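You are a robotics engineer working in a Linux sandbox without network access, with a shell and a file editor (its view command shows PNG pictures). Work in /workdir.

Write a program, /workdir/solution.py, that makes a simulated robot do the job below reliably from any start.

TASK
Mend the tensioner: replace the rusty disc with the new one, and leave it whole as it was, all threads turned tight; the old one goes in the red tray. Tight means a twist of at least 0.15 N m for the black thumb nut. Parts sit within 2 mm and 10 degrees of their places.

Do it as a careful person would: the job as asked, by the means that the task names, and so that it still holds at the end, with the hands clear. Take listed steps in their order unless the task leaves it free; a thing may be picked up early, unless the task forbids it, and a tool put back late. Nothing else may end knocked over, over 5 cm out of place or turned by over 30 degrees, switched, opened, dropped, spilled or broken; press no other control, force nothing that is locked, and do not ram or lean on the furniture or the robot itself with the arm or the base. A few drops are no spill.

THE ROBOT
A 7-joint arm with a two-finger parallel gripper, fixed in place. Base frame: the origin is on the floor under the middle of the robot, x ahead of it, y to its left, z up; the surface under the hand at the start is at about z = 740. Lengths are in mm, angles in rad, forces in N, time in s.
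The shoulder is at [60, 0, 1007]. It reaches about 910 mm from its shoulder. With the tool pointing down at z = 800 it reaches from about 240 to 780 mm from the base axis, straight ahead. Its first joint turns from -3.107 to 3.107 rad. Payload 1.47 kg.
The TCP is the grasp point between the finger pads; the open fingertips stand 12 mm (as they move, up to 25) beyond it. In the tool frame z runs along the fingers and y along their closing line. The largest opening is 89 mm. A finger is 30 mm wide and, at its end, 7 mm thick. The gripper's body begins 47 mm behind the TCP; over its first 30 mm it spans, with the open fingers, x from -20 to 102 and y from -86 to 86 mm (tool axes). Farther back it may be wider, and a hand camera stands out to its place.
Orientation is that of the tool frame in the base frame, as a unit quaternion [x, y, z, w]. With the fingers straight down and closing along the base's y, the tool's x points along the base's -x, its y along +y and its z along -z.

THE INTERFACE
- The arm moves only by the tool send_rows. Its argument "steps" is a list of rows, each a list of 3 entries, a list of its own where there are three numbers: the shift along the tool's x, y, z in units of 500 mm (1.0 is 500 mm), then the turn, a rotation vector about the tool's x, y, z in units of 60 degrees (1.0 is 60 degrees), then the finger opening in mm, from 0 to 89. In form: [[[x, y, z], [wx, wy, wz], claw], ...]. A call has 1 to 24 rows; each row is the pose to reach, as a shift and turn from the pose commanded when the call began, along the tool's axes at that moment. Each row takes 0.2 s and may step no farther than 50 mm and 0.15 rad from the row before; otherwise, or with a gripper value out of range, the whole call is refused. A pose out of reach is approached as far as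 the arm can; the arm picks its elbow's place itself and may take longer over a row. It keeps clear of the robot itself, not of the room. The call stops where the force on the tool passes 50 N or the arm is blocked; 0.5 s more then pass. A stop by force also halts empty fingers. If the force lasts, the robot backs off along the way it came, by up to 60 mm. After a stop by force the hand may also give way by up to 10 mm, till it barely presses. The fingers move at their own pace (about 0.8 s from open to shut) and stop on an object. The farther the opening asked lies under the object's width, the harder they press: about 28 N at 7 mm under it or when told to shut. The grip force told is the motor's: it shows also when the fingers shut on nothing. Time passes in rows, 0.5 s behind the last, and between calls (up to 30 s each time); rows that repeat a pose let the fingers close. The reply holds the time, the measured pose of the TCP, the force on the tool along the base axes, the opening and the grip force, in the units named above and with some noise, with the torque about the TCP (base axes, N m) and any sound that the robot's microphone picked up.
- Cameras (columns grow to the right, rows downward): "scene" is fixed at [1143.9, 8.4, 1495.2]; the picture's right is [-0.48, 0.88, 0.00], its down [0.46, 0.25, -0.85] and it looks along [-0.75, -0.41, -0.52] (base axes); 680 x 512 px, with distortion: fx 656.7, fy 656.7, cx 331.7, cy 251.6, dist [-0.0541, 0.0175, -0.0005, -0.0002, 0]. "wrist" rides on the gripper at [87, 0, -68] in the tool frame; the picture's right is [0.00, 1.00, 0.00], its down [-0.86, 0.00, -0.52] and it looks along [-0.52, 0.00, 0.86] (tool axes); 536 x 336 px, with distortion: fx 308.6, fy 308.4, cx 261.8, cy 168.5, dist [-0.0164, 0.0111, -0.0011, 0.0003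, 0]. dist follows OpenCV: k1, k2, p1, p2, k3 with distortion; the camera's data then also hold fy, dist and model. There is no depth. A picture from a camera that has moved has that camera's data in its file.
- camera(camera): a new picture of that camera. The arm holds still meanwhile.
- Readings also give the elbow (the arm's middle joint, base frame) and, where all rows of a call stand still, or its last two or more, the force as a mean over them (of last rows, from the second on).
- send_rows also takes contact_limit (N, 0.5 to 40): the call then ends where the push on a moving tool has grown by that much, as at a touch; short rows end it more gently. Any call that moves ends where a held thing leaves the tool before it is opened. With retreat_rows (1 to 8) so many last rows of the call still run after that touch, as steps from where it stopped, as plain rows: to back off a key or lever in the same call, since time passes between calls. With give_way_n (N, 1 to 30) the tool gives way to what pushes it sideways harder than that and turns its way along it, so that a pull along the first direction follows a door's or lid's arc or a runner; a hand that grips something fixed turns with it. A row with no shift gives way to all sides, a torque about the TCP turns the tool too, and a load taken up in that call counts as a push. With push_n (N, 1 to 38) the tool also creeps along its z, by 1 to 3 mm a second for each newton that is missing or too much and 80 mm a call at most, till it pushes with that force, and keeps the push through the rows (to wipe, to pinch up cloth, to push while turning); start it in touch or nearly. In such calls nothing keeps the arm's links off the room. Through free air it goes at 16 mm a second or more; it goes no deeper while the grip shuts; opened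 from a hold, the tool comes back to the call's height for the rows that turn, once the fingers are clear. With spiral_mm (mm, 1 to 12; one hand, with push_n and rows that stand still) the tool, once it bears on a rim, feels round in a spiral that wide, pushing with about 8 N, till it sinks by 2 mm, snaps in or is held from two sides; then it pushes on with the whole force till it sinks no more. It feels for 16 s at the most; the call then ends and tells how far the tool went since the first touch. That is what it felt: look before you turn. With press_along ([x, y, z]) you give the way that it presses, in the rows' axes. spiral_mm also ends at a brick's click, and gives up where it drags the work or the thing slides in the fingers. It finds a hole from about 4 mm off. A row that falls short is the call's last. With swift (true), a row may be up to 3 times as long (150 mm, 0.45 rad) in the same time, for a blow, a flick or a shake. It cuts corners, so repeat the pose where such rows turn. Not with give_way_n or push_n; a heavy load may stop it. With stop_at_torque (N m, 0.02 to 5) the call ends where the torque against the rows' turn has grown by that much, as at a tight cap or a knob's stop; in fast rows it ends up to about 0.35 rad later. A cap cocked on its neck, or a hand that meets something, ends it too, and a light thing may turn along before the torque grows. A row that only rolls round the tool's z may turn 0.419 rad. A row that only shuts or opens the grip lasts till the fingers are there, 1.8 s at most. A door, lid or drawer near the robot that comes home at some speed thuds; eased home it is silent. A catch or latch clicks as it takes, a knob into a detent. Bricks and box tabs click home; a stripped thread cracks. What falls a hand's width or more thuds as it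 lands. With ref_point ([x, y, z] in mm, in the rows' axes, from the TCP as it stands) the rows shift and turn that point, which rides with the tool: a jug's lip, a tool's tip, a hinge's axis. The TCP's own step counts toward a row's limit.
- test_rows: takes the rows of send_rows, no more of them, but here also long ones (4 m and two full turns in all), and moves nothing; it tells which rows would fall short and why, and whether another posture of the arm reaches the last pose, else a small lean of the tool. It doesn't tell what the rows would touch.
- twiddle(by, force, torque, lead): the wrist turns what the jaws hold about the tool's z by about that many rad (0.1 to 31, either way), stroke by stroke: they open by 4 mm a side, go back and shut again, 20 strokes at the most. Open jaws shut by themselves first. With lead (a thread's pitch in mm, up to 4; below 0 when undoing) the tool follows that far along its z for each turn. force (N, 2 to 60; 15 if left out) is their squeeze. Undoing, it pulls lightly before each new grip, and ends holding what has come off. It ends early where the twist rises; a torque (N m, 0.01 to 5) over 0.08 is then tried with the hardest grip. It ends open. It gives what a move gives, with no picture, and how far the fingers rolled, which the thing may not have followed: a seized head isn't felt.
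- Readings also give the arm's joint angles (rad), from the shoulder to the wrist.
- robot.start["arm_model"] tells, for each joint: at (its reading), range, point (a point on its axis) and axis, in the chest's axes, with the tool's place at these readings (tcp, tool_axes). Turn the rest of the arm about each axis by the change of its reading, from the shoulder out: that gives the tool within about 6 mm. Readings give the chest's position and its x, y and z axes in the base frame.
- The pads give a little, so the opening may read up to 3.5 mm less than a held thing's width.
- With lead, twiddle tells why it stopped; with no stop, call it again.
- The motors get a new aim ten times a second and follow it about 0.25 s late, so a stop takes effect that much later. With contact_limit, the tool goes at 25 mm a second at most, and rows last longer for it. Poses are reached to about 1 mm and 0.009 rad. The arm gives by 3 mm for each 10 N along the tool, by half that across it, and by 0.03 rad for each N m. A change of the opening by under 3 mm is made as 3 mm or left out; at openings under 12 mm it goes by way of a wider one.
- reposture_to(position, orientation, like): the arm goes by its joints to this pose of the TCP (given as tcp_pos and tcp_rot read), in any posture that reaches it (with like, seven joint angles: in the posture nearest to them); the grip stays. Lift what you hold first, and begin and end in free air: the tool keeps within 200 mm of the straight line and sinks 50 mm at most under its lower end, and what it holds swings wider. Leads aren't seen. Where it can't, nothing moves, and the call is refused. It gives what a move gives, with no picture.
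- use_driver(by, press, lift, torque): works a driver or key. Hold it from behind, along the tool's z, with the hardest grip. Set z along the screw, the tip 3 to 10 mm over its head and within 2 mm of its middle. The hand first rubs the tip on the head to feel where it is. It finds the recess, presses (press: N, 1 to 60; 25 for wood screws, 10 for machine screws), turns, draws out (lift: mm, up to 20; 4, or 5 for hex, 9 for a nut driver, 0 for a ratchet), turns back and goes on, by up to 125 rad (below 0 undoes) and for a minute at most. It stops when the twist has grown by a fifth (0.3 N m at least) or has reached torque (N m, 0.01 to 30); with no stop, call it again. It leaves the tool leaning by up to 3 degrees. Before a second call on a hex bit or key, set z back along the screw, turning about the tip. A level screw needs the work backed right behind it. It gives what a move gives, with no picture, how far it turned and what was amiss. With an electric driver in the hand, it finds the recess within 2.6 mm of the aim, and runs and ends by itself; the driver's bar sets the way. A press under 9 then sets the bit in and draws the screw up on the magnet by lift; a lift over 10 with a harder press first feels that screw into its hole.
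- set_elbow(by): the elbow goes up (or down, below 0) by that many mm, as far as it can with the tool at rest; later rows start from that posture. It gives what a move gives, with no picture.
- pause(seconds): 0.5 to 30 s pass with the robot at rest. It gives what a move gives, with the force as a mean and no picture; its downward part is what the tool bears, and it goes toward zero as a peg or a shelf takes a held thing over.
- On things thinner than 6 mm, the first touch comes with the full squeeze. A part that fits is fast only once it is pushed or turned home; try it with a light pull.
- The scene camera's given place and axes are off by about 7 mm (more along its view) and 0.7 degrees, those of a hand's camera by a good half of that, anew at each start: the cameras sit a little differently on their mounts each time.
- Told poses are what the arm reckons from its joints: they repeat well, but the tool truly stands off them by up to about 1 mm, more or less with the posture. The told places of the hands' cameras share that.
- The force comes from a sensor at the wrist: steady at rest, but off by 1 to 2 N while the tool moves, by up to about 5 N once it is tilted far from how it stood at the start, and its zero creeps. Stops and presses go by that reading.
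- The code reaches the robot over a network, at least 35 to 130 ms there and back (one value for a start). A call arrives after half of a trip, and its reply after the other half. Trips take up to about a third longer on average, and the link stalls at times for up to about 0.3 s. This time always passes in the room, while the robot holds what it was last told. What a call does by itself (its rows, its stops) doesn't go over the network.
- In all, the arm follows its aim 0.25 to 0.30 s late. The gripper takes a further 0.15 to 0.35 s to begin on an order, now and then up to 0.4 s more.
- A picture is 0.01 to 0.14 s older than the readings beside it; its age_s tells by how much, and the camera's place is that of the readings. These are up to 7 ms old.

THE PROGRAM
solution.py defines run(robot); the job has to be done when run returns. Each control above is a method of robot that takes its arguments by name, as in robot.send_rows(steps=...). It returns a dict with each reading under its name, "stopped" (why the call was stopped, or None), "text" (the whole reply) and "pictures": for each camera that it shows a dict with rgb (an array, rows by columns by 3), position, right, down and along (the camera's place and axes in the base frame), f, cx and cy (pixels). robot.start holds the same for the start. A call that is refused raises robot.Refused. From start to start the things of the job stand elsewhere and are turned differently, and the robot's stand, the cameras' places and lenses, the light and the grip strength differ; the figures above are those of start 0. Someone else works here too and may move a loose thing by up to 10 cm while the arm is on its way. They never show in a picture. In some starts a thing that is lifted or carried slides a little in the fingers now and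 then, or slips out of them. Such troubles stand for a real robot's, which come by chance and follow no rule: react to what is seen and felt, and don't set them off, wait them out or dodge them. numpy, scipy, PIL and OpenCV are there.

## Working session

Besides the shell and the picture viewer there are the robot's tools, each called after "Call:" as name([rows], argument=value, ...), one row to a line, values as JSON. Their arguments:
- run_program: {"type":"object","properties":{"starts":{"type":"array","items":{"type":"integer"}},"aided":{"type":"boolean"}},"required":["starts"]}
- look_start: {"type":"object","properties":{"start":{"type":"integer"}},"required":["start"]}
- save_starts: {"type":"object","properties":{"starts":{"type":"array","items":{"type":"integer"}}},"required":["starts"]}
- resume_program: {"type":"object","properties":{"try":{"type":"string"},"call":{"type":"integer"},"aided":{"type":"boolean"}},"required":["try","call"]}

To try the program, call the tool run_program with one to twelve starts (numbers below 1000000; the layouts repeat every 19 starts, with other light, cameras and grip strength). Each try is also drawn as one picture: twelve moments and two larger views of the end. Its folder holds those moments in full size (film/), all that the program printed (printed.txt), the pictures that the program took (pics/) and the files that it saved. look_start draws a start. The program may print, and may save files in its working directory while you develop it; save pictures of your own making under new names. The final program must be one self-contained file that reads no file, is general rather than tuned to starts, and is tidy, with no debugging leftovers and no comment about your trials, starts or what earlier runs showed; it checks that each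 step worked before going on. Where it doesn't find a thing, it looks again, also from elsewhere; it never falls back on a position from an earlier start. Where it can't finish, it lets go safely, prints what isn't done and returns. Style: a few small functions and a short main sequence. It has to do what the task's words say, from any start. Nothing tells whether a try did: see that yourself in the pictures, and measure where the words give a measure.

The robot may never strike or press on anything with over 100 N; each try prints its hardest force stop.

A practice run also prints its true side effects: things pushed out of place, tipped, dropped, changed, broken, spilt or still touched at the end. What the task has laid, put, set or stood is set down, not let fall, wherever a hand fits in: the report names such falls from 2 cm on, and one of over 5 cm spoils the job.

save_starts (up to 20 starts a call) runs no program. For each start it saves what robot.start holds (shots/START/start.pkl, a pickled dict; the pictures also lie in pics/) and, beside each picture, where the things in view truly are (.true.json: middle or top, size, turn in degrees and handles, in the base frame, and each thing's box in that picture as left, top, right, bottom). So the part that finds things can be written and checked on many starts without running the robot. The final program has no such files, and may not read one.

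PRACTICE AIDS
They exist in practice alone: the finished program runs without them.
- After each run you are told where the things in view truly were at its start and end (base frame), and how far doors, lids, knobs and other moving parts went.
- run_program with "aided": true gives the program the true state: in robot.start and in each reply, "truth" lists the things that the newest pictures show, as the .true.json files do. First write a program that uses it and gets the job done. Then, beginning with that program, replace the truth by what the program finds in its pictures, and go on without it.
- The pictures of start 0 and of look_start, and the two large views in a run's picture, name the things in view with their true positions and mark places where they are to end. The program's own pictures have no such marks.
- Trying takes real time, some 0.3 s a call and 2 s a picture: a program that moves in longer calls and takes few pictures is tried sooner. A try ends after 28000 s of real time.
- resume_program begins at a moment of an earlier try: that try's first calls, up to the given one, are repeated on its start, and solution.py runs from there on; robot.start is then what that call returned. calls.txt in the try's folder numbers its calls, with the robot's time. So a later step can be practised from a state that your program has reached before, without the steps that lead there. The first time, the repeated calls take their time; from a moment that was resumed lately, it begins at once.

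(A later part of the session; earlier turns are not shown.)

Call:
run_program(starts=[16,4,0,3,5], aided=true)

```text
start 16: the program ran to its end; ended at 938 s after 600 calls; force stops 0; side effects: none; picture: runs/038_start16/film.png
truly, at the start (base frame, mm): green service block middle [195.0, -468.0, 791.0], turned 135.0 degrees; disc middle [388.0, -473.0, 760.0], turned 0.0 degrees; disc middle [195.0, -468.0, 804.0], turned 135.0 degrees; brass pressure washer middle [195.0, -468.0, 810.0], turned 135.0 degrees; cone spring middle [195.0, -468.0, 822.0], turned 135.0 degrees; black thumb nut middle [195.0, -468.0, 837.0], turned 135.0 degrees; rusty disc middle [195.0, -468.0, 800.0], turned 135.0 degrees; red tray top [28.0, -479.0, 744.0], turned -161.0 degrees; red tray middle [28.0, -479.0, 751.0], turned -161.0 degrees; yellow t-shirt middle [-244.0, -572.0, 748.0], its own corners (two of the hem, then the upper outer ends) [[-123.0, -638.0, 742.0], [-125.0, -631.0, 756.0], [-225.0, -709.0, 749.0], [-235.0, -718.0, 750.0]], the middle of its top edge [-147.0, -476.0, 763.0], 32% lying open; tensioner leaflet middle [190.0, -713.0, 873.0], turned -173.0 degrees
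truly, at the end (base frame, mm): green service block middle [195.0, -468.0, 791.0], turned 135.0 degrees; disc middle [195.0, -469.0, 800.0], turned 2.0 degrees; disc middle [195.0, -468.0, 804.0], turned 133.0 degrees; brass pressure washer middle [194.0, -469.0, 810.0], turned 106.0 degrees; cone spring middle [195.0, -469.0, 822.0], turned -65.0 degrees; black thumb nut middle [195.0, -468.0, 837.0], turned 5.0 degrees; rusty disc middle [26.0, -481.0, 746.0], turned 85.0 degrees; red tray top [28.0, -479.0, 744.0], turned -161.0 degrees; red tray middle [28.0, -479.0, 751.0], turned -161.0 degrees; tensioner leaflet middle [190.0, -713.0, 873.0], turned -173.0 degrees; peg board middle [448.0, -503.0, 752.0], turned -180.0 degrees
The thumb nut is tight with 0.25 N m.

start 4: the program ran to its end; ended at 702 s after 477 calls; force stops 0; side effects: none; picture: runs/038_start4/film.png
truly, at the start (base frame, mm): green service block middle [221.0, -504.0, 791.0], turned -174.0 degrees; disc middle [388.0, -473.0, 760.0], turned 0.0 degrees; disc middle [221.0, -504.0, 804.0], turned -174.0 degrees; brass pressure washer middle [221.0, -504.0, 810.0], turned -174.0 degrees; cone spring middle [221.0, -504.0, 822.0], turned -174.0 degrees; black thumb nut middle [221.0, -504.0, 837.0], turned -174.0 degrees; rusty disc middle [221.0, -504.0, 800.0], turned -174.0 degrees; red tray top [66.0, -425.0, 744.0], turned 162.0 degrees; red tray middle [66.0, -425.0, 751.0], turned 162.0 degrees; yellow t-shirt middle [-244.0, -572.0, 748.0], its own corners (two of the hem, then the upper outer ends) [[-123.0, -638.0, 742.0], [-125.0, -631.0, 756.0], [-225.0, -709.0, 749.0], [-235.0, -718.0, 750.0]], the middle of its top edge [-147.0, -476.0,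 763.0], 32% lying open; tensioner leaflet middle [281.0, -739.0, 873.0], turned 170.0 degrees
truly, at the end (base frame, mm): green service block middle [221.0, -504.0, 791.0], turned -174.0 degrees; disc middle [221.0, -504.0, 800.0], turned 31.0 degrees; disc middle [222.0, -504.0, 804.0], turned 150.0 degrees; brass pressure washer middle [222.0, -504.0, 810.0], turned 159.0 degrees; cone spring middle [222.0, -504.0, 822.0], turned -174.0 degrees; black thumb nut middle [221.0, -504.0, 837.0], turned -53.0 degrees; rusty disc middle [65.0, -426.0, 746.0], turned 169.0 degrees; red tray top [66.0, -425.0, 744.0], turned 162.0 degrees; red tray middle [66.0, -425.0, 751.0], turned 162.0 degrees; peg board middle [448.0, -503.0, 752.0], turned 180.0 degrees; tensioner leaflet middle [281.0, -739.0, 873.0], turned 170.0 degrees
The thumb nut is tight with 0.22 N m.

start 0: the program ran to its end; ended at 427 s after 281 calls; force stops 0; side effects: tension worn is still touched; picture: runs/038_start0/film.png
truly, at the start (base frame, mm): green service block middle [277.0, -511.0, 791.0], turned 143.0 degrees; disc middle [422.0, -419.0, 760.0], turned 8.0 degrees; disc middle [277.0, -511.0, 804.0], turned 143.0 degrees; brass pressure washer middle [277.0, -511.0, 810.0], turned 143.0 degrees; cone spring middle [277.0, -511.0, 822.0], turned 143.0 degrees; black thumb nut middle [277.0, -511.0, 837.0], turned 143.0 degrees; rusty disc middle [277.0, -511.0, 800.0], turned 143.0 degrees; red tray top [94.0, -430.0, 744.0], turned 146.0 degrees; peg board middle [486.0, -440.0, 752.0], turned -172.0 degrees
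truly, at the end (base frame, mm): green service block middle [277.0, -511.0, 791.0], turned 143.0 degrees; disc middle [422.0, -419.0, 760.0], turned 8.0 degrees; disc middle [259.0, -324.0, 742.0], turned 124.0 degrees; brass pressure washer middle [193.0, -343.0, 744.0], turned 142.0 degrees; cone spring middle [303.0, -385.0, 748.0], turned 153.0 degrees; black thumb nut middle [241.0, -385.0, 747.0], turned -33.0 degrees; rusty disc middle [96.0, -428.0, 943.0], turned 125.0 degrees; red tray top [94.0, -430.0, 744.0], turned 146.0 degrees; red tray middle [94.0, -430.0, 751.0], turned 146.0 degrees; yellow t-shirt middle [-194.0, -572.0, 748.0], its own corners (two of the hem, then the upper outer ends) [[-73.0, -638.0, 742.0], [-75.0, -631.0, 756.0], [-175.0, -709.0, 749.0], [-185.0, -718.0, 750.0]], the middle of its top edge [-97.0, -476.0, 763.0], 32% lying open; tensioner leaflet middle [291.0, -760.0, 873.0], turned 162.0 degrees; peg board middle [486.0, -440.0, 752.0], turned -172.0 degrees
Stopped: it found no way there; nothing moved. Not done: lay the rusty disc in the tray, put on the new disc, put on the upper disc, put on the brass washer, put on the cone spring, start the nut on its thread, run the nut down, tighten the nut, check the height of the stack.

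start 3: the program ran to its end; ended at 1140 s after 704 calls; force stops 0; side effects: none; picture: runs/038_start3/film.png
truly, at the start (base frame, mm): green service block middle [655.0, 317.0, 791.0], turned -103.0 degrees; disc middle [677.0, 439.0, 760.0], turned 94.0 degrees; disc middle [655.0, 317.0, 804.0], turned -103.0 degrees; brass pressure washer middle [655.0, 317.0, 810.0], turned -103.0 degrees; cone spring middle [655.0, 317.0, 822.0], turned -103.0 degrees; black thumb nut middle [655.0, 317.0, 837.0], turned -103.0 degrees; rusty disc middle [655.0, 317.0, 800.0], turned -103.0 degrees; red tray top [648.0, 98.0, 744.0], turned -95.0 degrees; red tray middle [648.0, 98.0, 751.0], turned -95.0 degrees
truly, at the end (base frame, mm): green service block middle [655.0, 317.0, 791.0], turned -103.0 degrees; disc middle [654.0, 318.0, 800.0], turned 60.0 degrees; disc middle [655.0, 318.0, 804.0], turned -102.0 degrees; brass pressure washer middle [655.0, 318.0, 810.0], turned 54.0 degrees; cone spring middle [654.0, 318.0, 822.0], turned -103.0 degrees; black thumb nut middle [655.0, 317.0, 837.0], turned 51.0 degrees; rusty disc middle [648.0, 98.0, 746.0], turned -120.0 degrees; red tray top [648.0, 98.0, 744.0], turned -95.0 degrees; red tray middle [648.0, 98.0, 751.0], turned -95.0 degrees; peg board middle [702.0, 502.0, 752.0], turned -86.0 degrees; tensioner leaflet middle [910.0, 235.0, 873.0], turned -93.0 degrees
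The thumb nut is tight with 0.21 N m.

start 5: the program ran to its end; ended at 959 s after 636 calls; force stops 0; side effects: none; picture: runs/038_start5/film.png
truly, at the start (base frame, mm): green service block middle [502.0, 175.0, 791.0], turned -66.0 degrees; disc middle [472.0, 316.0, 760.0], turned 89.0 degrees; disc middle [502.0, 175.0, 804.0], turned -66.0 degrees; brass pressure washer middle [502.0, 175.0, 810.0], turned -66.0 degrees; cone spring middle [502.0, 175.0, 822.0], turned -66.0 degrees; black thumb nut middle [502.0, 175.0, 837.0], turned -66.0 degrees; rusty disc middle [502.0, 175.0, 800.0], turned -66.0 degrees; red tray top [524.0, -9.0, 744.0], turned -98.0 degrees; peg board middle [503.0, 375.0, 752.0], turned -91.0 degrees; red tray middle [524.0, -9.0, 751.0], turned -98.0 degrees; tensioner leaflet middle [775.0, 228.0, 873.0], turned -108.0 degrees
truly, at the end (base frame, mm): green service block middle [502.0, 175.0, 791.0], turned -67.0 degrees; disc middle [502.0, 176.0, 800.0], turned -39.0 degrees; disc middle [502.0, 176.0, 804.0], turned -105.0 degrees; brass pressure washer middle [502.0, 176.0, 810.0], turned -67.0 degrees; cone spring middle [502.0, 176.0, 822.0], turned 67.0 degrees; black thumb nut middle [502.0, 175.0, 837.0], turned 123.0 degrees; rusty disc middle [525.0, -9.0, 746.0], turned -91.0 degrees; red tray top [524.0, -9.0, 744.0], turned -98.0 degrees; red tray middle [524.0, -9.0, 751.0], turned -98.0 degrees; peg board middle [503.0, 375.0, 752.0], turned -91.0 degrees; tensioner leaflet middle [775.0, 228.0, 873.0], turned -108.0 degrees
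The thumb nut is tight with 0.22 N m.
```

```bash
cd /workdir; wc dev/main.py; cat dev/main.py | sed -n 1,420p
```

```text
  907  5340 42520 dev/main.py
"""Mend the thread tensioner: take it apart, swap the rusty disc for the new one and build it up again.

Lengths are in mm and angles in rad. The place of a part is the middle of its underside.
A rim is an arc round a part's axis: radius, height along the axis, first and last angle (degrees from the
side that faces the camera) and a number of samples, negative where there should be no edge.
A tint is log red/green, log blue/green and log brightness, each relative to the table.
"""
from contextlib import suppress
from functools import partial
from itertools import chain, product
from typing import NamedTuple

import cv2
import numpy as np
from scipy.optimize import least_squares
from scipy.spatial.transform import Rotation


class Part(NamedTuple):
    name: str
    width: float
    height: float
    seat: float  # height of its place on the stud over the table
    grip: float  # height of the fingertips over that place when it is taken off
    tint: tuple
    rims: tuple
    rough: float = 0.  # the least roughness of its face in a picture
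    least: float = 1.  # the least score of its rims in a picture
    axis: tuple = (0, 0, 1)
    tips: tuple = ()  # the angles by which it has to be tipped over to stand as it should


def on_its_side(part, least, radius, stations, arc, count):
    """The looks of a part that lies on its side, for all headings."""
    rims = tuple((radius, station, -arc, arc, count) for station in stations)
    return [part._replace(height=part.width, rims=rims, least=least, axis=(np.cos(heading), np.sin(heading), 0),
                          tips=(np.pi / 2,)) for heading in np.arange(10) * np.pi / 10]


DOME = ((14, 1, 0, 345, 28), (4.2, 4, 0, 330, 12))
NUT = Part('thumb nut', 26, 14, 96, 2, (-.05, .01, -.6),
           ((12.6, 14, 90, 270, 20), (12.5, 2, -70, 70, 14), (4.2, 14, 0, 330, 10)))
SPRING = Part('cone spring', 19, 16, 74, 1.5, (-.04, .01, -.4),
              ((4.7, 15.3, 0, 340, 18), (9.4, .3, -90, 90, 10), (6.5, 14.2, 90, 270, 8), (9, 15.2, 90, 270, -8)),
              rough=.07, least=.8)
WASHER = Part('brass washer', 22, 8, 66, 1.5, (.15, -.65, .1),
              ((10.6, 8, 0, 345, 24), (10.9, .5, -70, 70, 10), (4.2, 8, 0, 330, 10)))
UPPER = Part('upper disc', 28, 4, 62, .7, (-.12, .08, -.75),
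             ((13.8, 3.5, 0, 345, 28), (7.4, 3, -80, 80, 6), (3.3, 2, 0, 330, 10)))
RUSTY = Part('rusty disc', 28, 4, 58, -3, (.38, -.42, -.55), DOME, least=.8)
NEW = Part('new disc', 28, 4, 58, -3, (-.01, .04, .3), DOME)
STACK = (NUT, SPRING, WASHER, UPPER)

HUB_UP = ((12.6, 11, 90, 270, 20), (12.6, .3, -70, 70, 14), (4.2, 14, 0, 330, 10), (7.5, 14, -90, 90, 8))
BASE_UP = ((9.3, 15, 0, 345, 20), (7.3, 15, 0, 345, 12), (4.7, .7, 110, 250, 6))
FALLEN = {  # how each part may look after a fall; the two steel discs differ only in the way they lie
    NUT: [NUT, NUT._replace(rims=HUB_UP, least=.75, tips=(np.pi / 2,) * 2),
          *on_its_side(NUT, .75, 12.6, (-5.5, 5.5), 100, 16)],
    SPRING: [SPRING, SPRING._replace(rims=BASE_UP, least=.85, tips=(np.pi / 2,) * 2),
             *on_its_side(SPRING._replace(rough=.09), .5, 9, np.arange(-6, 7, 1.5), 60, 5)],
    WASHER: [WASHER, *on_its_side(WASHER, .6, 10.8, (-4, 4), 100, 16)],
    UPPER: [UPPER, NEW._replace(least=.65, tips=(1.83,))],
    NEW: [NEW._replace(least=.65), UPPER._replace(tips=(1.83,))],
    RUSTY: [RUSTY]}

STUD_TOP, NUT_TOP = 102, 104
FLANGE = ((15.9, 32.4, -100, 100, 30),)
NUT_FACE = ((13, NUT_TOP, 90, 270, 24), (4.1, NUT_TOP, 0, 330, 12), (2.1, STUD_TOP, 0, 315, 8))
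GREY, GREEN, RED, WOOD = (0, 0, -.1), (-.19, -.06, -.35), (.7, -.03, -.6), (.14, -.2, 0)
SUPPORTS = ((GREY, 0), (RED, 4), (WOOD, 8), (WOOD, 18), (GREEN, 30))  # table, tray, board, peg, block

UP = np.array([0., 0., 1.])
SHOULDER = np.array([60., 0., 1007.])
FINGERTIPS = np.array([0., 0., 24.5])
TABLE_Z = 740.
CLEAR, HIGH = 125, 200  # heights of the fingertips over the table for travelling and for looking round
ROLL = 2.3  # the wrist works between -ROLL and ROLL; at either end the camera is on the robot's side
MOST_LEAN, FLAT = .5, 1.19  # leans of the hand for reaching far and for tipping a part over
LEAD = ROLL / np.pi  # how far the nut goes along its 1 mm thread in one stroke of the wrist
TIGHT = .17  # N m: the twist asked for, with a margin


class Unfinished(Exception):
    """A step could not be done."""


class Missed(Unfinished):
    """A part is not where it was meant to be and has to be fetched again."""


# Geometry

def level(angle):
    return np.stack([np.cos(angle), np.sin(angle), 0 * angle], -1)


def square(half, step):
    ticks = np.arange(-half, half + step / 2, step)
    return np.stack(np.meshgrid(ticks, ticks, [0.]), -1)[:, :, 0]


def circle(radius, count):
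    return radius * level(np.arange(count) * 2 * np.pi / count)


def at_height(point, z):
    return np.array([point[0], point[1], z])


def apart(a, b):
    return np.linalg.norm((a - b)[..., :2], axis=-1)


def bearing(point):
    return np.arctan2(point[1], point[0] - SHOULDER[0])


def tool_axes(point, roll, lean):
    """The tool pointing down over a point; at roll 0 its camera is outward and a lean points it outward."""
    return Rotation.from_euler('ZY', [bearing(point) + np.pi - roll, np.pi + lean]).as_matrix()


def reach(z, lean=0.):
    """How far out from the shoulder the fingertips get at this height."""
    wrist_up = z - SHOULDER[2] + 271 * np.cos(lean) - 76 * np.sin(lean)
    return np.sqrt(622 ** 2 - wrist_up ** 2) + 76 * np.cos(lean) + 271 * np.sin(lean)


def within_reach(point, lean=0.):
    return point - max(0, apart(point, SHOULDER) - reach(point[2], lean)) * level(bearing(point))


# Seeing

class View:
    """A picture with the pose of its camera."""

    def __init__(self, picture, mount=np.zeros(6)):
        self.picture = picture
        tone = cv2.GaussianBlur(np.log(picture['rgb'].astype(np.float32) + 12), (0, 0), .7)
        self.slopes = [cv2.Sobel(tone, -1, dx, 1 - dx, scale=1 / 8) for dx in (1, 0)]
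        tint = cv2.GaussianBlur(tone, (0, 0), .8) @ np.float32([[1, 0, 0], [-1, -1, 1], [0, 1, 0]])
        self.tint = tint - np.median(tint, (0, 1))
        self.remount(mount)

    def remount(self, mount):
        """Correct the told camera pose by a shift and a turn in the camera's own axes."""
        axes = np.array([self.picture[key] for key in ('right', 'down', 'along')])
        self.origin = self.picture['position'] + mount[:3] @ axes
        self.axes = Rotation.from_rotvec(mount[3:6]).as_matrix() @ axes
        return self

    def pixels(self, points):
        lens = self.picture
        k1, k2, p1, p2, k3 = lens['dist']
        seen = (points - self.origin) @ self.axes.T
        x, y = (np.clip(seen[..., k] / np.maximum(seen[..., 2], 1), -1.3, 1.3) for k in (0, 1))
        r = x * x + y * y
        swell = 1 + r * (k1 + r * (k2 + r * k3)) + 2 * p1 * y + 2 * p2 * x
        return np.stack([lens['cx'] + lens['f'] * (x * swell + p2 * r),
                         lens['cy'] + lens['fy'] * (y * swell + p1 * r)], -1)

    def behind(self, point, z):
        """The point at height z on the same line of sight."""
        return self.origin + (point - self.origin) * (z - self.origin[2]) / (point[2] - self.origin[2])

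    def read(self, image, points, outside=0.):
        """The image's values at a two-dimensional array of points."""
        return cv2.remap(image, self.pixels(points).astype(np.float32), None, cv2.INTER_LINEAR,
                         borderValue=(outside,) * 4)

    def tints(self, points):
        return self.read(self.tint, points, outside=3.)

    def roughness(self, points):
        return np.linalg.norm([self.read(slope, points, outside=.1) for slope in self.slopes], axis=(0, -1))

    def match(self, places, rims, axis=UP):
        """How well the picture's edges follow the rims, for each of the places. Lying rims rest on the widest."""
        radius, height, angle, sign = np.array([(r, h, a, np.sign(n)) for r, h, first, last, n in rims
                                                for a in np.radians(np.linspace(first, last, abs(n)))]).T
        side = np.cross(axis, self.origin - places)
        side /= np.linalg.norm(side, axis=-1, keepdims=True)
        frames = np.stack([np.cross(side, axis), side, 0 * side], 1)
        centres = places[:, None] + np.outer(height, axis) + radius.max() * (1 - axis[2]) * UP
        points = centres + radius[:, None] * level(angle) @ frames
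        run = self.pixels(points + .1 * level(angle + np.pi / 2) @ frames) - self.pixels(points)
        run /= np.linalg.norm(run, axis=-1, keepdims=True) + 1e-9
        du, dv = (self.read(slope, points) for slope in self.slopes)
        across = np.linalg.norm(du * run[..., 1:] - dv * run[..., :1], axis=-1)
        along = np.linalg.norm(du * run[..., :1] + dv * run[..., 1:], axis=-1)
        return np.log1p(np.maximum(across - along, 0) / .05) @ sign / np.sum(sign > 0)

    def fit(self, place, rims, span, axis=UP):
        """The best place for the rims within span of a guess, and how well they match there."""
        for half, step in ((span, .6), (.6, .2), (.2, .1)):
            places = place + square(half, step).reshape(-1, 3)
            scores = self.match(places, rims, axis)
            place = places[scores.argmax()]
        return place, scores.max()


def unlike(tints, tint):
    """Distance between tints; up to 1 they count as the same."""
    slack = .06 + .25 * np.hypot(*tint[:2])
    return np.linalg.norm((tints - tint) / [slack, slack, .8], axis=-1)


def face_unlike(view, part, places):
    """How far the picture differs from the part's looks where its face would be, for a grid of places."""
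    ring = circle(.34 * part.width, 12)
    ring -= .6 * np.outer(ring @ part.axis, part.axis)
    face = [places + point for point in ring + min(part.height, 9) * UP]
    tint, rough = (np.median([read(points) for points in face], 0) for read in (view.tints, view.roughness))
    return unlike(tint, part.tint) + 30 * np.maximum(part.rough - rough, 0)


def is_table(view, points):
    tints = view.tints(points)
    return (unlike(tints, GREY) < 1) & (tints[..., 2] < .4) & (view.roughness(points) < .07)


def is_bare(views, points):
    return np.any([is_table(view, points) for view in views], 0)


def find_box(view, tint, size, guess, span):
    """The middle of a box of this tint and outline that stands on the table within span of a guess, or None."""
    grid = guess + square(span + size[1], 3)
    mask = np.uint8(unlike(view.tints(grid), tint) < 1)
    mask = cv2.morphologyEx(mask, cv2.MORPH_OPEN, np.ones((3, 3)))
    found = []
    for outline in cv2.findContours(mask, cv2.RETR_EXTERNAL, cv2.CHAIN_APPROX_SIMPLE)[0]:
        middle, sides, _ = cv2.minAreaRect(outline)
        place = grid[0, 0] + 3 * np.array([*middle, 0])
        misfit = np.abs(np.log(3 * (np.sort(sides) + 1) / size)).max()
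        bare = is_table(view, place + circle(.8 * size[1], 40)[None]).mean()
        if misfit < min(bare, .6) and apart(place, guess) < span:
            found.append((place, bare - misfit))
    return max(found, key=lambda fit: fit[1], default=(None, 0))[0]


def find_block(view, guess, span=150):
    """The middle of the block's underside; the guess lies on the table too."""
    place = find_box(view, GREEN, (85, 105), guess + 24 * UP, span)
    return None if place is None else place - 24 * UP


def find_tray(view, guess, span):
    """The middle of the tray's floor; the guess lies on the table."""
    place = find_box(view, RED, (103, 133), guess + 15 * UP, span)
    return None if place is None else place - 11 * UP


def find_stud(view, guess):
    """The foot of the stud's axis on the table, near a guess or wherever the block now is, or None."""
    place, score = view.fit(guess, FLANGE, 4)
    if score < 1.75 and (block := find_block(view, guess)) is not None:
        place, score = view.fit(block, FLANGE, 9)
    return place if score >= 1.75 else None


def judge(view, part, guess, stud):
    """Fit a part to the support whose tint lies round the guess; gives its place and a score."""
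    middle = guess + part.height / 2 * UP
    around = middle + circle(part.width / 2 + 10, 32)[None]
    tints = view.tints(around)[0]
    tint = np.median(tints, 0)
    supports = [support for support, _ in SUPPORTS if support != GREEN or apart(guess, stud) < 90]
    support = min(supports, key=lambda support: unlike(tint, support))
    guesses = [view.behind(middle, stud[2] + height + part.height / 2) - part.height / 2 * UP
               for other, height in SUPPORTS if other == support]
    fits = [view.fit(place, part.rims, 2.4, part.axis) for place in guesses]
    place, score = max(fits, key=lambda fit: fit[1] - .025 * abs(fit[0][2] - guess[2]))
    doubts = (face_unlike(view, part, place[None, None]).item() - .8, unlike(tint, support) - .8,
              3 * (tint[2] - .35), 10 * (np.median(view.roughness(around)) - .04),
              1.5 * (np.mean(unlike(tints, tint) > .7) - .15))
    return place, score - np.maximum(doubts, 0).sum()


def find_part(view, part, guess, span, stud, others):
    """The place of a loose part within span of a guess and not in line with other things, or None."""
    grid = guess + square(span, np.clip(span / 40, .8, 1.8))
    possible = face_unlike(view, part, grid) < 1.3
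    for other in [*others, *(stud + height * UP for height in range(30, STUD_TOP, 12))]:
        possible &= apart(grid, view.behind(other, guess[2] + part.height / 2)) > 20
    places, found = grid[possible], []
    if len(places):
        batches = np.array_split(places, 1 + len(places) // 5000)
        scores = np.concatenate([view.match(batch, part.rims, part.axis) for batch in batches])
        while len(found) < 8 and scores.max() > .4:
            best = places[scores.argmax()]
            found.append(judge(view, part, best, stud))
            scores[apart(places, best) < 12] = 0
    place, score = max(found, key=lambda fit: fit[1], default=(None, 0))
    return place if score > part.least else None


def best_look(views, looks, place):
    """The look that fits a part best in all the views together, or None if it is something else."""
    places = place + square(7, .5).reshape(-1, 3)

    def score(look):
        matches = [view.match(places, look.rims, look.axis) for view in views]
        doubts = [np.maximum(face_unlike(view, look, places[None]) - .8, 0) for view in views]
        return np.max(np.mean(matches, 0) - np.mean(doubts, 0)) - look.least

    best = max(looks, key=score)
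    return best if score(best) > .1 else None


def search(name, find, views):
    """The first place that find gives for one of the views, with that view."""
    for view in views:
        if (place := find(view)) is not None:
            return place, view
    raise Unfinished(f'the {name} was not found')


def calibrate(views, mount, stud, span):
    """Fit the camera's mounting error and the stud's axis to views of the whole tensioner."""
    marks = []
    for view in views:
        top, _ = view.remount(mount).fit(stud, NUT_FACE, span)
        foot, _ = view.fit(top, FLANGE, 5)
        marks += [(view, height, view.pixels(place + height * UP)) for place, height in ((top, NUT_TOP), (foot, 32))]
    spread = np.array([3.5, 3.5, 3.5, .006, .006, .006, 1, 1])

    def errors(x):
        axis = stud + [*x[6:], 0]
        misses = [view.remount(x * spread).pixels(axis + height * UP) - pixel for view, height, pixel in marks]
        return np.concatenate([2 * np.ravel(misses), x[:6]])

    x = least_squares(errors, np.r_[mount, 0, 0] / spread, loss='soft_l1').x
    mount, stud = (x * spread)[:6], stud + [*x[6:], 0]
    if min(view.remount(mount).fit(stud, NUT_FACE + FLANGE, 1.2)[1] for view in views) < 1:
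        raise Unfinished('the pictures of the tensioner do not agree')
    return mount, stud


def parking_spots(views, stud):
    """Places on the bare table for the parts, close to the block and on the robot's side of it."""
    grid = stud + square(300, 3)
    room = 3 * cv2.distanceTransform(np.uint8(is_bare(views, grid)), cv2.DIST_L2, 5)
    out = apart(grid, SHOULDER)
    cost = np.maximum(apart(grid, stud), 130) + .6 * out - 1.5 * np.minimum(room, 75)
    cost[(room < 42) | (apart(grid, stud) < 115) | (out < 320) | (out > reach(stud[2] + CLEAR))] = np.inf
    spots = []
    while np.isfinite(cost.min()) and len(spots) < 8:
        spots.append(grid.reshape(-1, 3)[cost.argmin()])
        cost[apart(grid, spots[-1]) < 62] = np.inf
    return spots


def tipping_spot(views, stud, others):
    """The place and the roll of the wrist that leave most bare table under a hand that leans far both ways."""
    strip = square(75, 2.5) * [3, 1, 0] - [60, 0, 0]
    lowest = (np.abs(strip) < [150, 50, 1]).all(-1)

    def cost(choice):
        points = choice[0] + strip @ tool_axes(*choice, 0).T
        crowding = sum(.3 * np.exp(-apart(points[lowest], other).min() / 20) for other in others)
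        crowding += np.exp(-apart(points, stud).min() / 20)
        return crowding + np.average(~is_bare(views, points), weights=np.where(lowest, 1, .1))

    places = [at_height(SHOULDER, stud[2]) + out * level(bearing(stud) + aside)
              for out in (435, 400, 365, 330) for aside in np.arange(-1, 1.05, .1)]
    return min(product(places, (-np.pi / 2, np.pi / 2)), key=cost)


def clear_rolls(view, part, place, stud, lean):
    """Rolls of the wrist for gripping a loose part, first those with most room for the fingers and the hand."""
    across, along = np.meshgrid(np.linspace(-19, 19, 13), part.width / 2 + np.linspace(5, 22, 7))
    fingers = np.concatenate([np.stack([across, side * along, 0 * along], -1) for side in (1, -1)])
    support = np.median(view.tints(place + circle(part.width / 2 + 12, 32)[None])[0], 0)

    def cost(roll):
        axes = tool_axes(place, roll, 0)
        points = place + fingers @ axes.T
        in_view = apart(points, view.behind(place + part.height * UP, place[2])) > part.width / 2 + 3
        taken = (unlike(view.tints(points), support) > 1) | (view.roughness(points) > .1)
        x, y, _ = (stud - place) @ axes
        over_stud = -55 < x < 135 and abs(y) < 115 and place[2] < stud[2] + 40
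        end_on = abs(axes[:, 1] @ part.axis)
        return 20 * np.mean(taken & in_view) + 10 * over_stud + 40 * end_on + .1 * abs(roll + ROLL) + .3 * np.cos(roll)

    return sorted((0, -.4, .4) if lean else np.linspace(-ROLL, ROLL, 17), key=cost)


# Moving

class Arm:
    """Moves a working point: the middle between the fingertips, or the place of the part that they hold."""

    def __init__(self, robot):
        self.robot, self.reading = robot, robot.start
        self.offset, self.load, self.opening, self.lean = FINGERTIPS, None, 89., 0.
        self.adopt_measured_pose()

    @property
    def point(self):
        return self.tcp + self.axes @ self.offset

    def measured(self):
        return np.array(self.reading['tcp_pos']), Rotation.from_quat(self.reading['tcp_rot']).as_matrix()

    def adopt_measured_pose(self):
        self.tcp, self.axes = self.measured()
        closing = np.arctan2(-self.axes[0, 1], self.axes[1, 1])
        self.roll = (bearing(self.point) - closing) % (2 * np.pi) - np.pi

    def wound_up(self):
        """Whether the first and third joints have drifted far against each other."""
        first, _, third = self.reading['joint angles'][:3]
        return abs(first) > 2.2 or abs(third) > 1.4

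    def face(self, place):
        """Take up the working posture, high over the table and turned towards a place."""
        point = at_height(SHOULDER, TABLE_Z + 275) + 400 * level(bearing(place))
        axes = tool_axes(point, -ROLL, 0)
```

```bash
cd /workdir; ls runs/038_start0; tail -40 runs/038_start0/log.txt | cut -c1-260; cat runs/038_start0/printed.txt | tail -20 | cut -c1-260
```

```text
calls.txt
film
film.png
log.txt
pics
printed.txt
solution.py
v003.pkl
v006.pkl
v009.pkl
v013.pkl
v017.pkl
v020.pkl
v024.pkl
v028.pkl
v034.pkl
v039.pkl
v093.pkl
v096.pkl
v100.pkl
v104.pkl
v108.pkl
v113.pkl
v124.pkl
v127.pkl
v131.pkl
v134.pkl
v158.pkl
v161.pkl
v165.pkl
v169.pkl
v173.pkl
v177.pkl
v192.pkl
v206.pkl
v220.pkl
v235.pkl
v238.pkl
v242.pkl
v246.pkl
v250.pkl
v254.pkl
v269.pkl
v277.pkl
 403.4        #263 send_ 4 contact=3 p [ 258.3 -325.9  773.2] F [-0.8  0.2 -0.4] T [-0.02, -0.14, 0.01] w 28.1 j [-1.  -2.6] 
 405.1        #264 send_ 8 contact=3 p [ 258.5 -325.7  765.3] F [-0.6  0.5  0.2] T [-0.03, -0.1, 0.01] w 28.1 j [-0.9 -2.6] stopped in row 6: the force on the tool changed by as much a
 406.4        #265 send_ 1 p [ 258.5 -325.7  765.3] F [-0.4  0.4 -0.7] T [-0.06, -0.09, 0.01] w 38.9 j [-0.9 -2.6] 
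 408.8        #266 send_ 9 p [ 258.  -325.4  889.8] F [-0.5 -0.2 -0.4] T [0.03, -0.09, 0.0] w 38.9 j [-1. -2.] 
 408.8      < set_down True cpu 0.0
 408.8  > bring rusty disc
 408.8    > take_off rusty disc
 408.8      > go_over_stud  opening=39
 410.5        #267 send_ 5 p [ 275.4 -511.7  889.5] F [-0.7  0.3 -0.2] T [-0.05, -0.12, 0.01] w 38.9 j [-0.9 -2.6] 
 411.6        #268 pause 0 p [ 275.2 -511.4  889.9] F [-0.8  0.1 -0.3] T [-0.02, -0.17, 0.01] w 38.9 j [-0.9 -2.6] 
 411.6        #269 camera ('disc', [259.0, -324.0, 742.0], 180)
 411.6        > find_stud [ 275.4 -511.8  740.2]
 411.6        < find_stud [ 275.3 -511.9  740.2] cpu 0.0
 411.6      < go_over_stud . cpu 0.0
 413.0      #270 send_ 4 p [ 275.4 -511.8  842.5] F [-0.5  0.1 -0.4] T [0.0, -0.09, 0.01] w 38.9 j [-0.9 -2.7] 
 416.0      #271 send_ 12 contact=3 p [ 275.7 -512.   819.3] F [-0.6  0.  -0.3] T [0.0, -0.1, 0.01] w 38.9 j [-0.9 -2.7] 
 416.0      > grip rusty disc [ 275.3 -511.9  798.2]
 417.2        #272 send_ 1 p [ 275.7 -512.   819.3] F [-0.6  0.  -0.5] T [-0.01, -0.09, 0.01] w 27.5 j [-0.9 -2.7] 
 417.2        hold rusty disc [ 275.3 -511.9  798.2] offset [-0.1 -0.5 21.1]
 420.2        #273 send_ 12 contact=12 p [ 275.2 -511.8  867.3] F [-0.6  0.1 -0.7] T [0.0, -0.11, 0.0] w 27.5 j [-0.9 -2.7] 
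 420.2    > discard rusty disc
 421.2      #274 send_ 2 p [ 275.1 -511.7  886.2] F [-0.7 -0.2 -0.5] T [0.03, -0.12, 0.0] w 27.5 j [-0.9 -2.6] 
 423.8      #275 send_ 9 p [  94.6 -428.6  910.7] F [-0.6  0.  -0.3] T [0.01, -0.11, 0.01] w 27.5 j [-1.9 -2.5] 
 424.8      #276 pause 0 p [  94.9 -429.1  910.7] F [-0.6 -0.1 -0.4] T [0.04, -0.08, 0.01] w 27.5 j [-1.9 -2.5] 
 424.8      #277 camera ('rusty', [96.0, -429.0, 892.0], 1)
 424.8      inhand rusty [ 0.9  1.1 -0.4] tilt 1
 424.8      > find_tray [  94.4 -429.   740.2] 200
 424.8      < find_tray [  93.6 -428.   744.2] cpu 0.0
 424.8      > set_down rusty disc [  93.6 -428.   744.2]
 425.9        #278 send_ 2 p [  95.  -428.8  960.6] F [-1.  -0.2 -0.6] T [0.02, -0.17, 0.01] w 27.5 j [-2.  -2.6] 
 425.9      ! set_down Refused it found no way there; nothing moved
 425.9    ! discard Refused it found no way there; nothing moved
 425.9  ! bring Refused it found no way there; nothing moved
 425.9  > withdraw 
 425.9    > park rusty disc
 425.9      > set_down rusty disc [ 209.3 -283.5  740.2]
 426.8        #280 send_ 1 p [  95.3 -429.   961.6] F [-0.7 -0.  -0.5] T [-0.02, -0.07, 0.01] w 27.5 j [-2.  -2.6] 
 426.8      ! set_down Refused it found no way there; nothing moved
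 426.8    ! park Refused it found no way there; nothing moved
 426.8  ! withdraw Refused it found no way there; nothing moved
Stopped: it found no way there; nothing moved. Not done: lay the rusty disc in the tray, put on the new disc, put on the upper disc, put on the brass washer, put on the cone spring, start the nut on its thread, run the nut down, tighten the nut, check the heig
```

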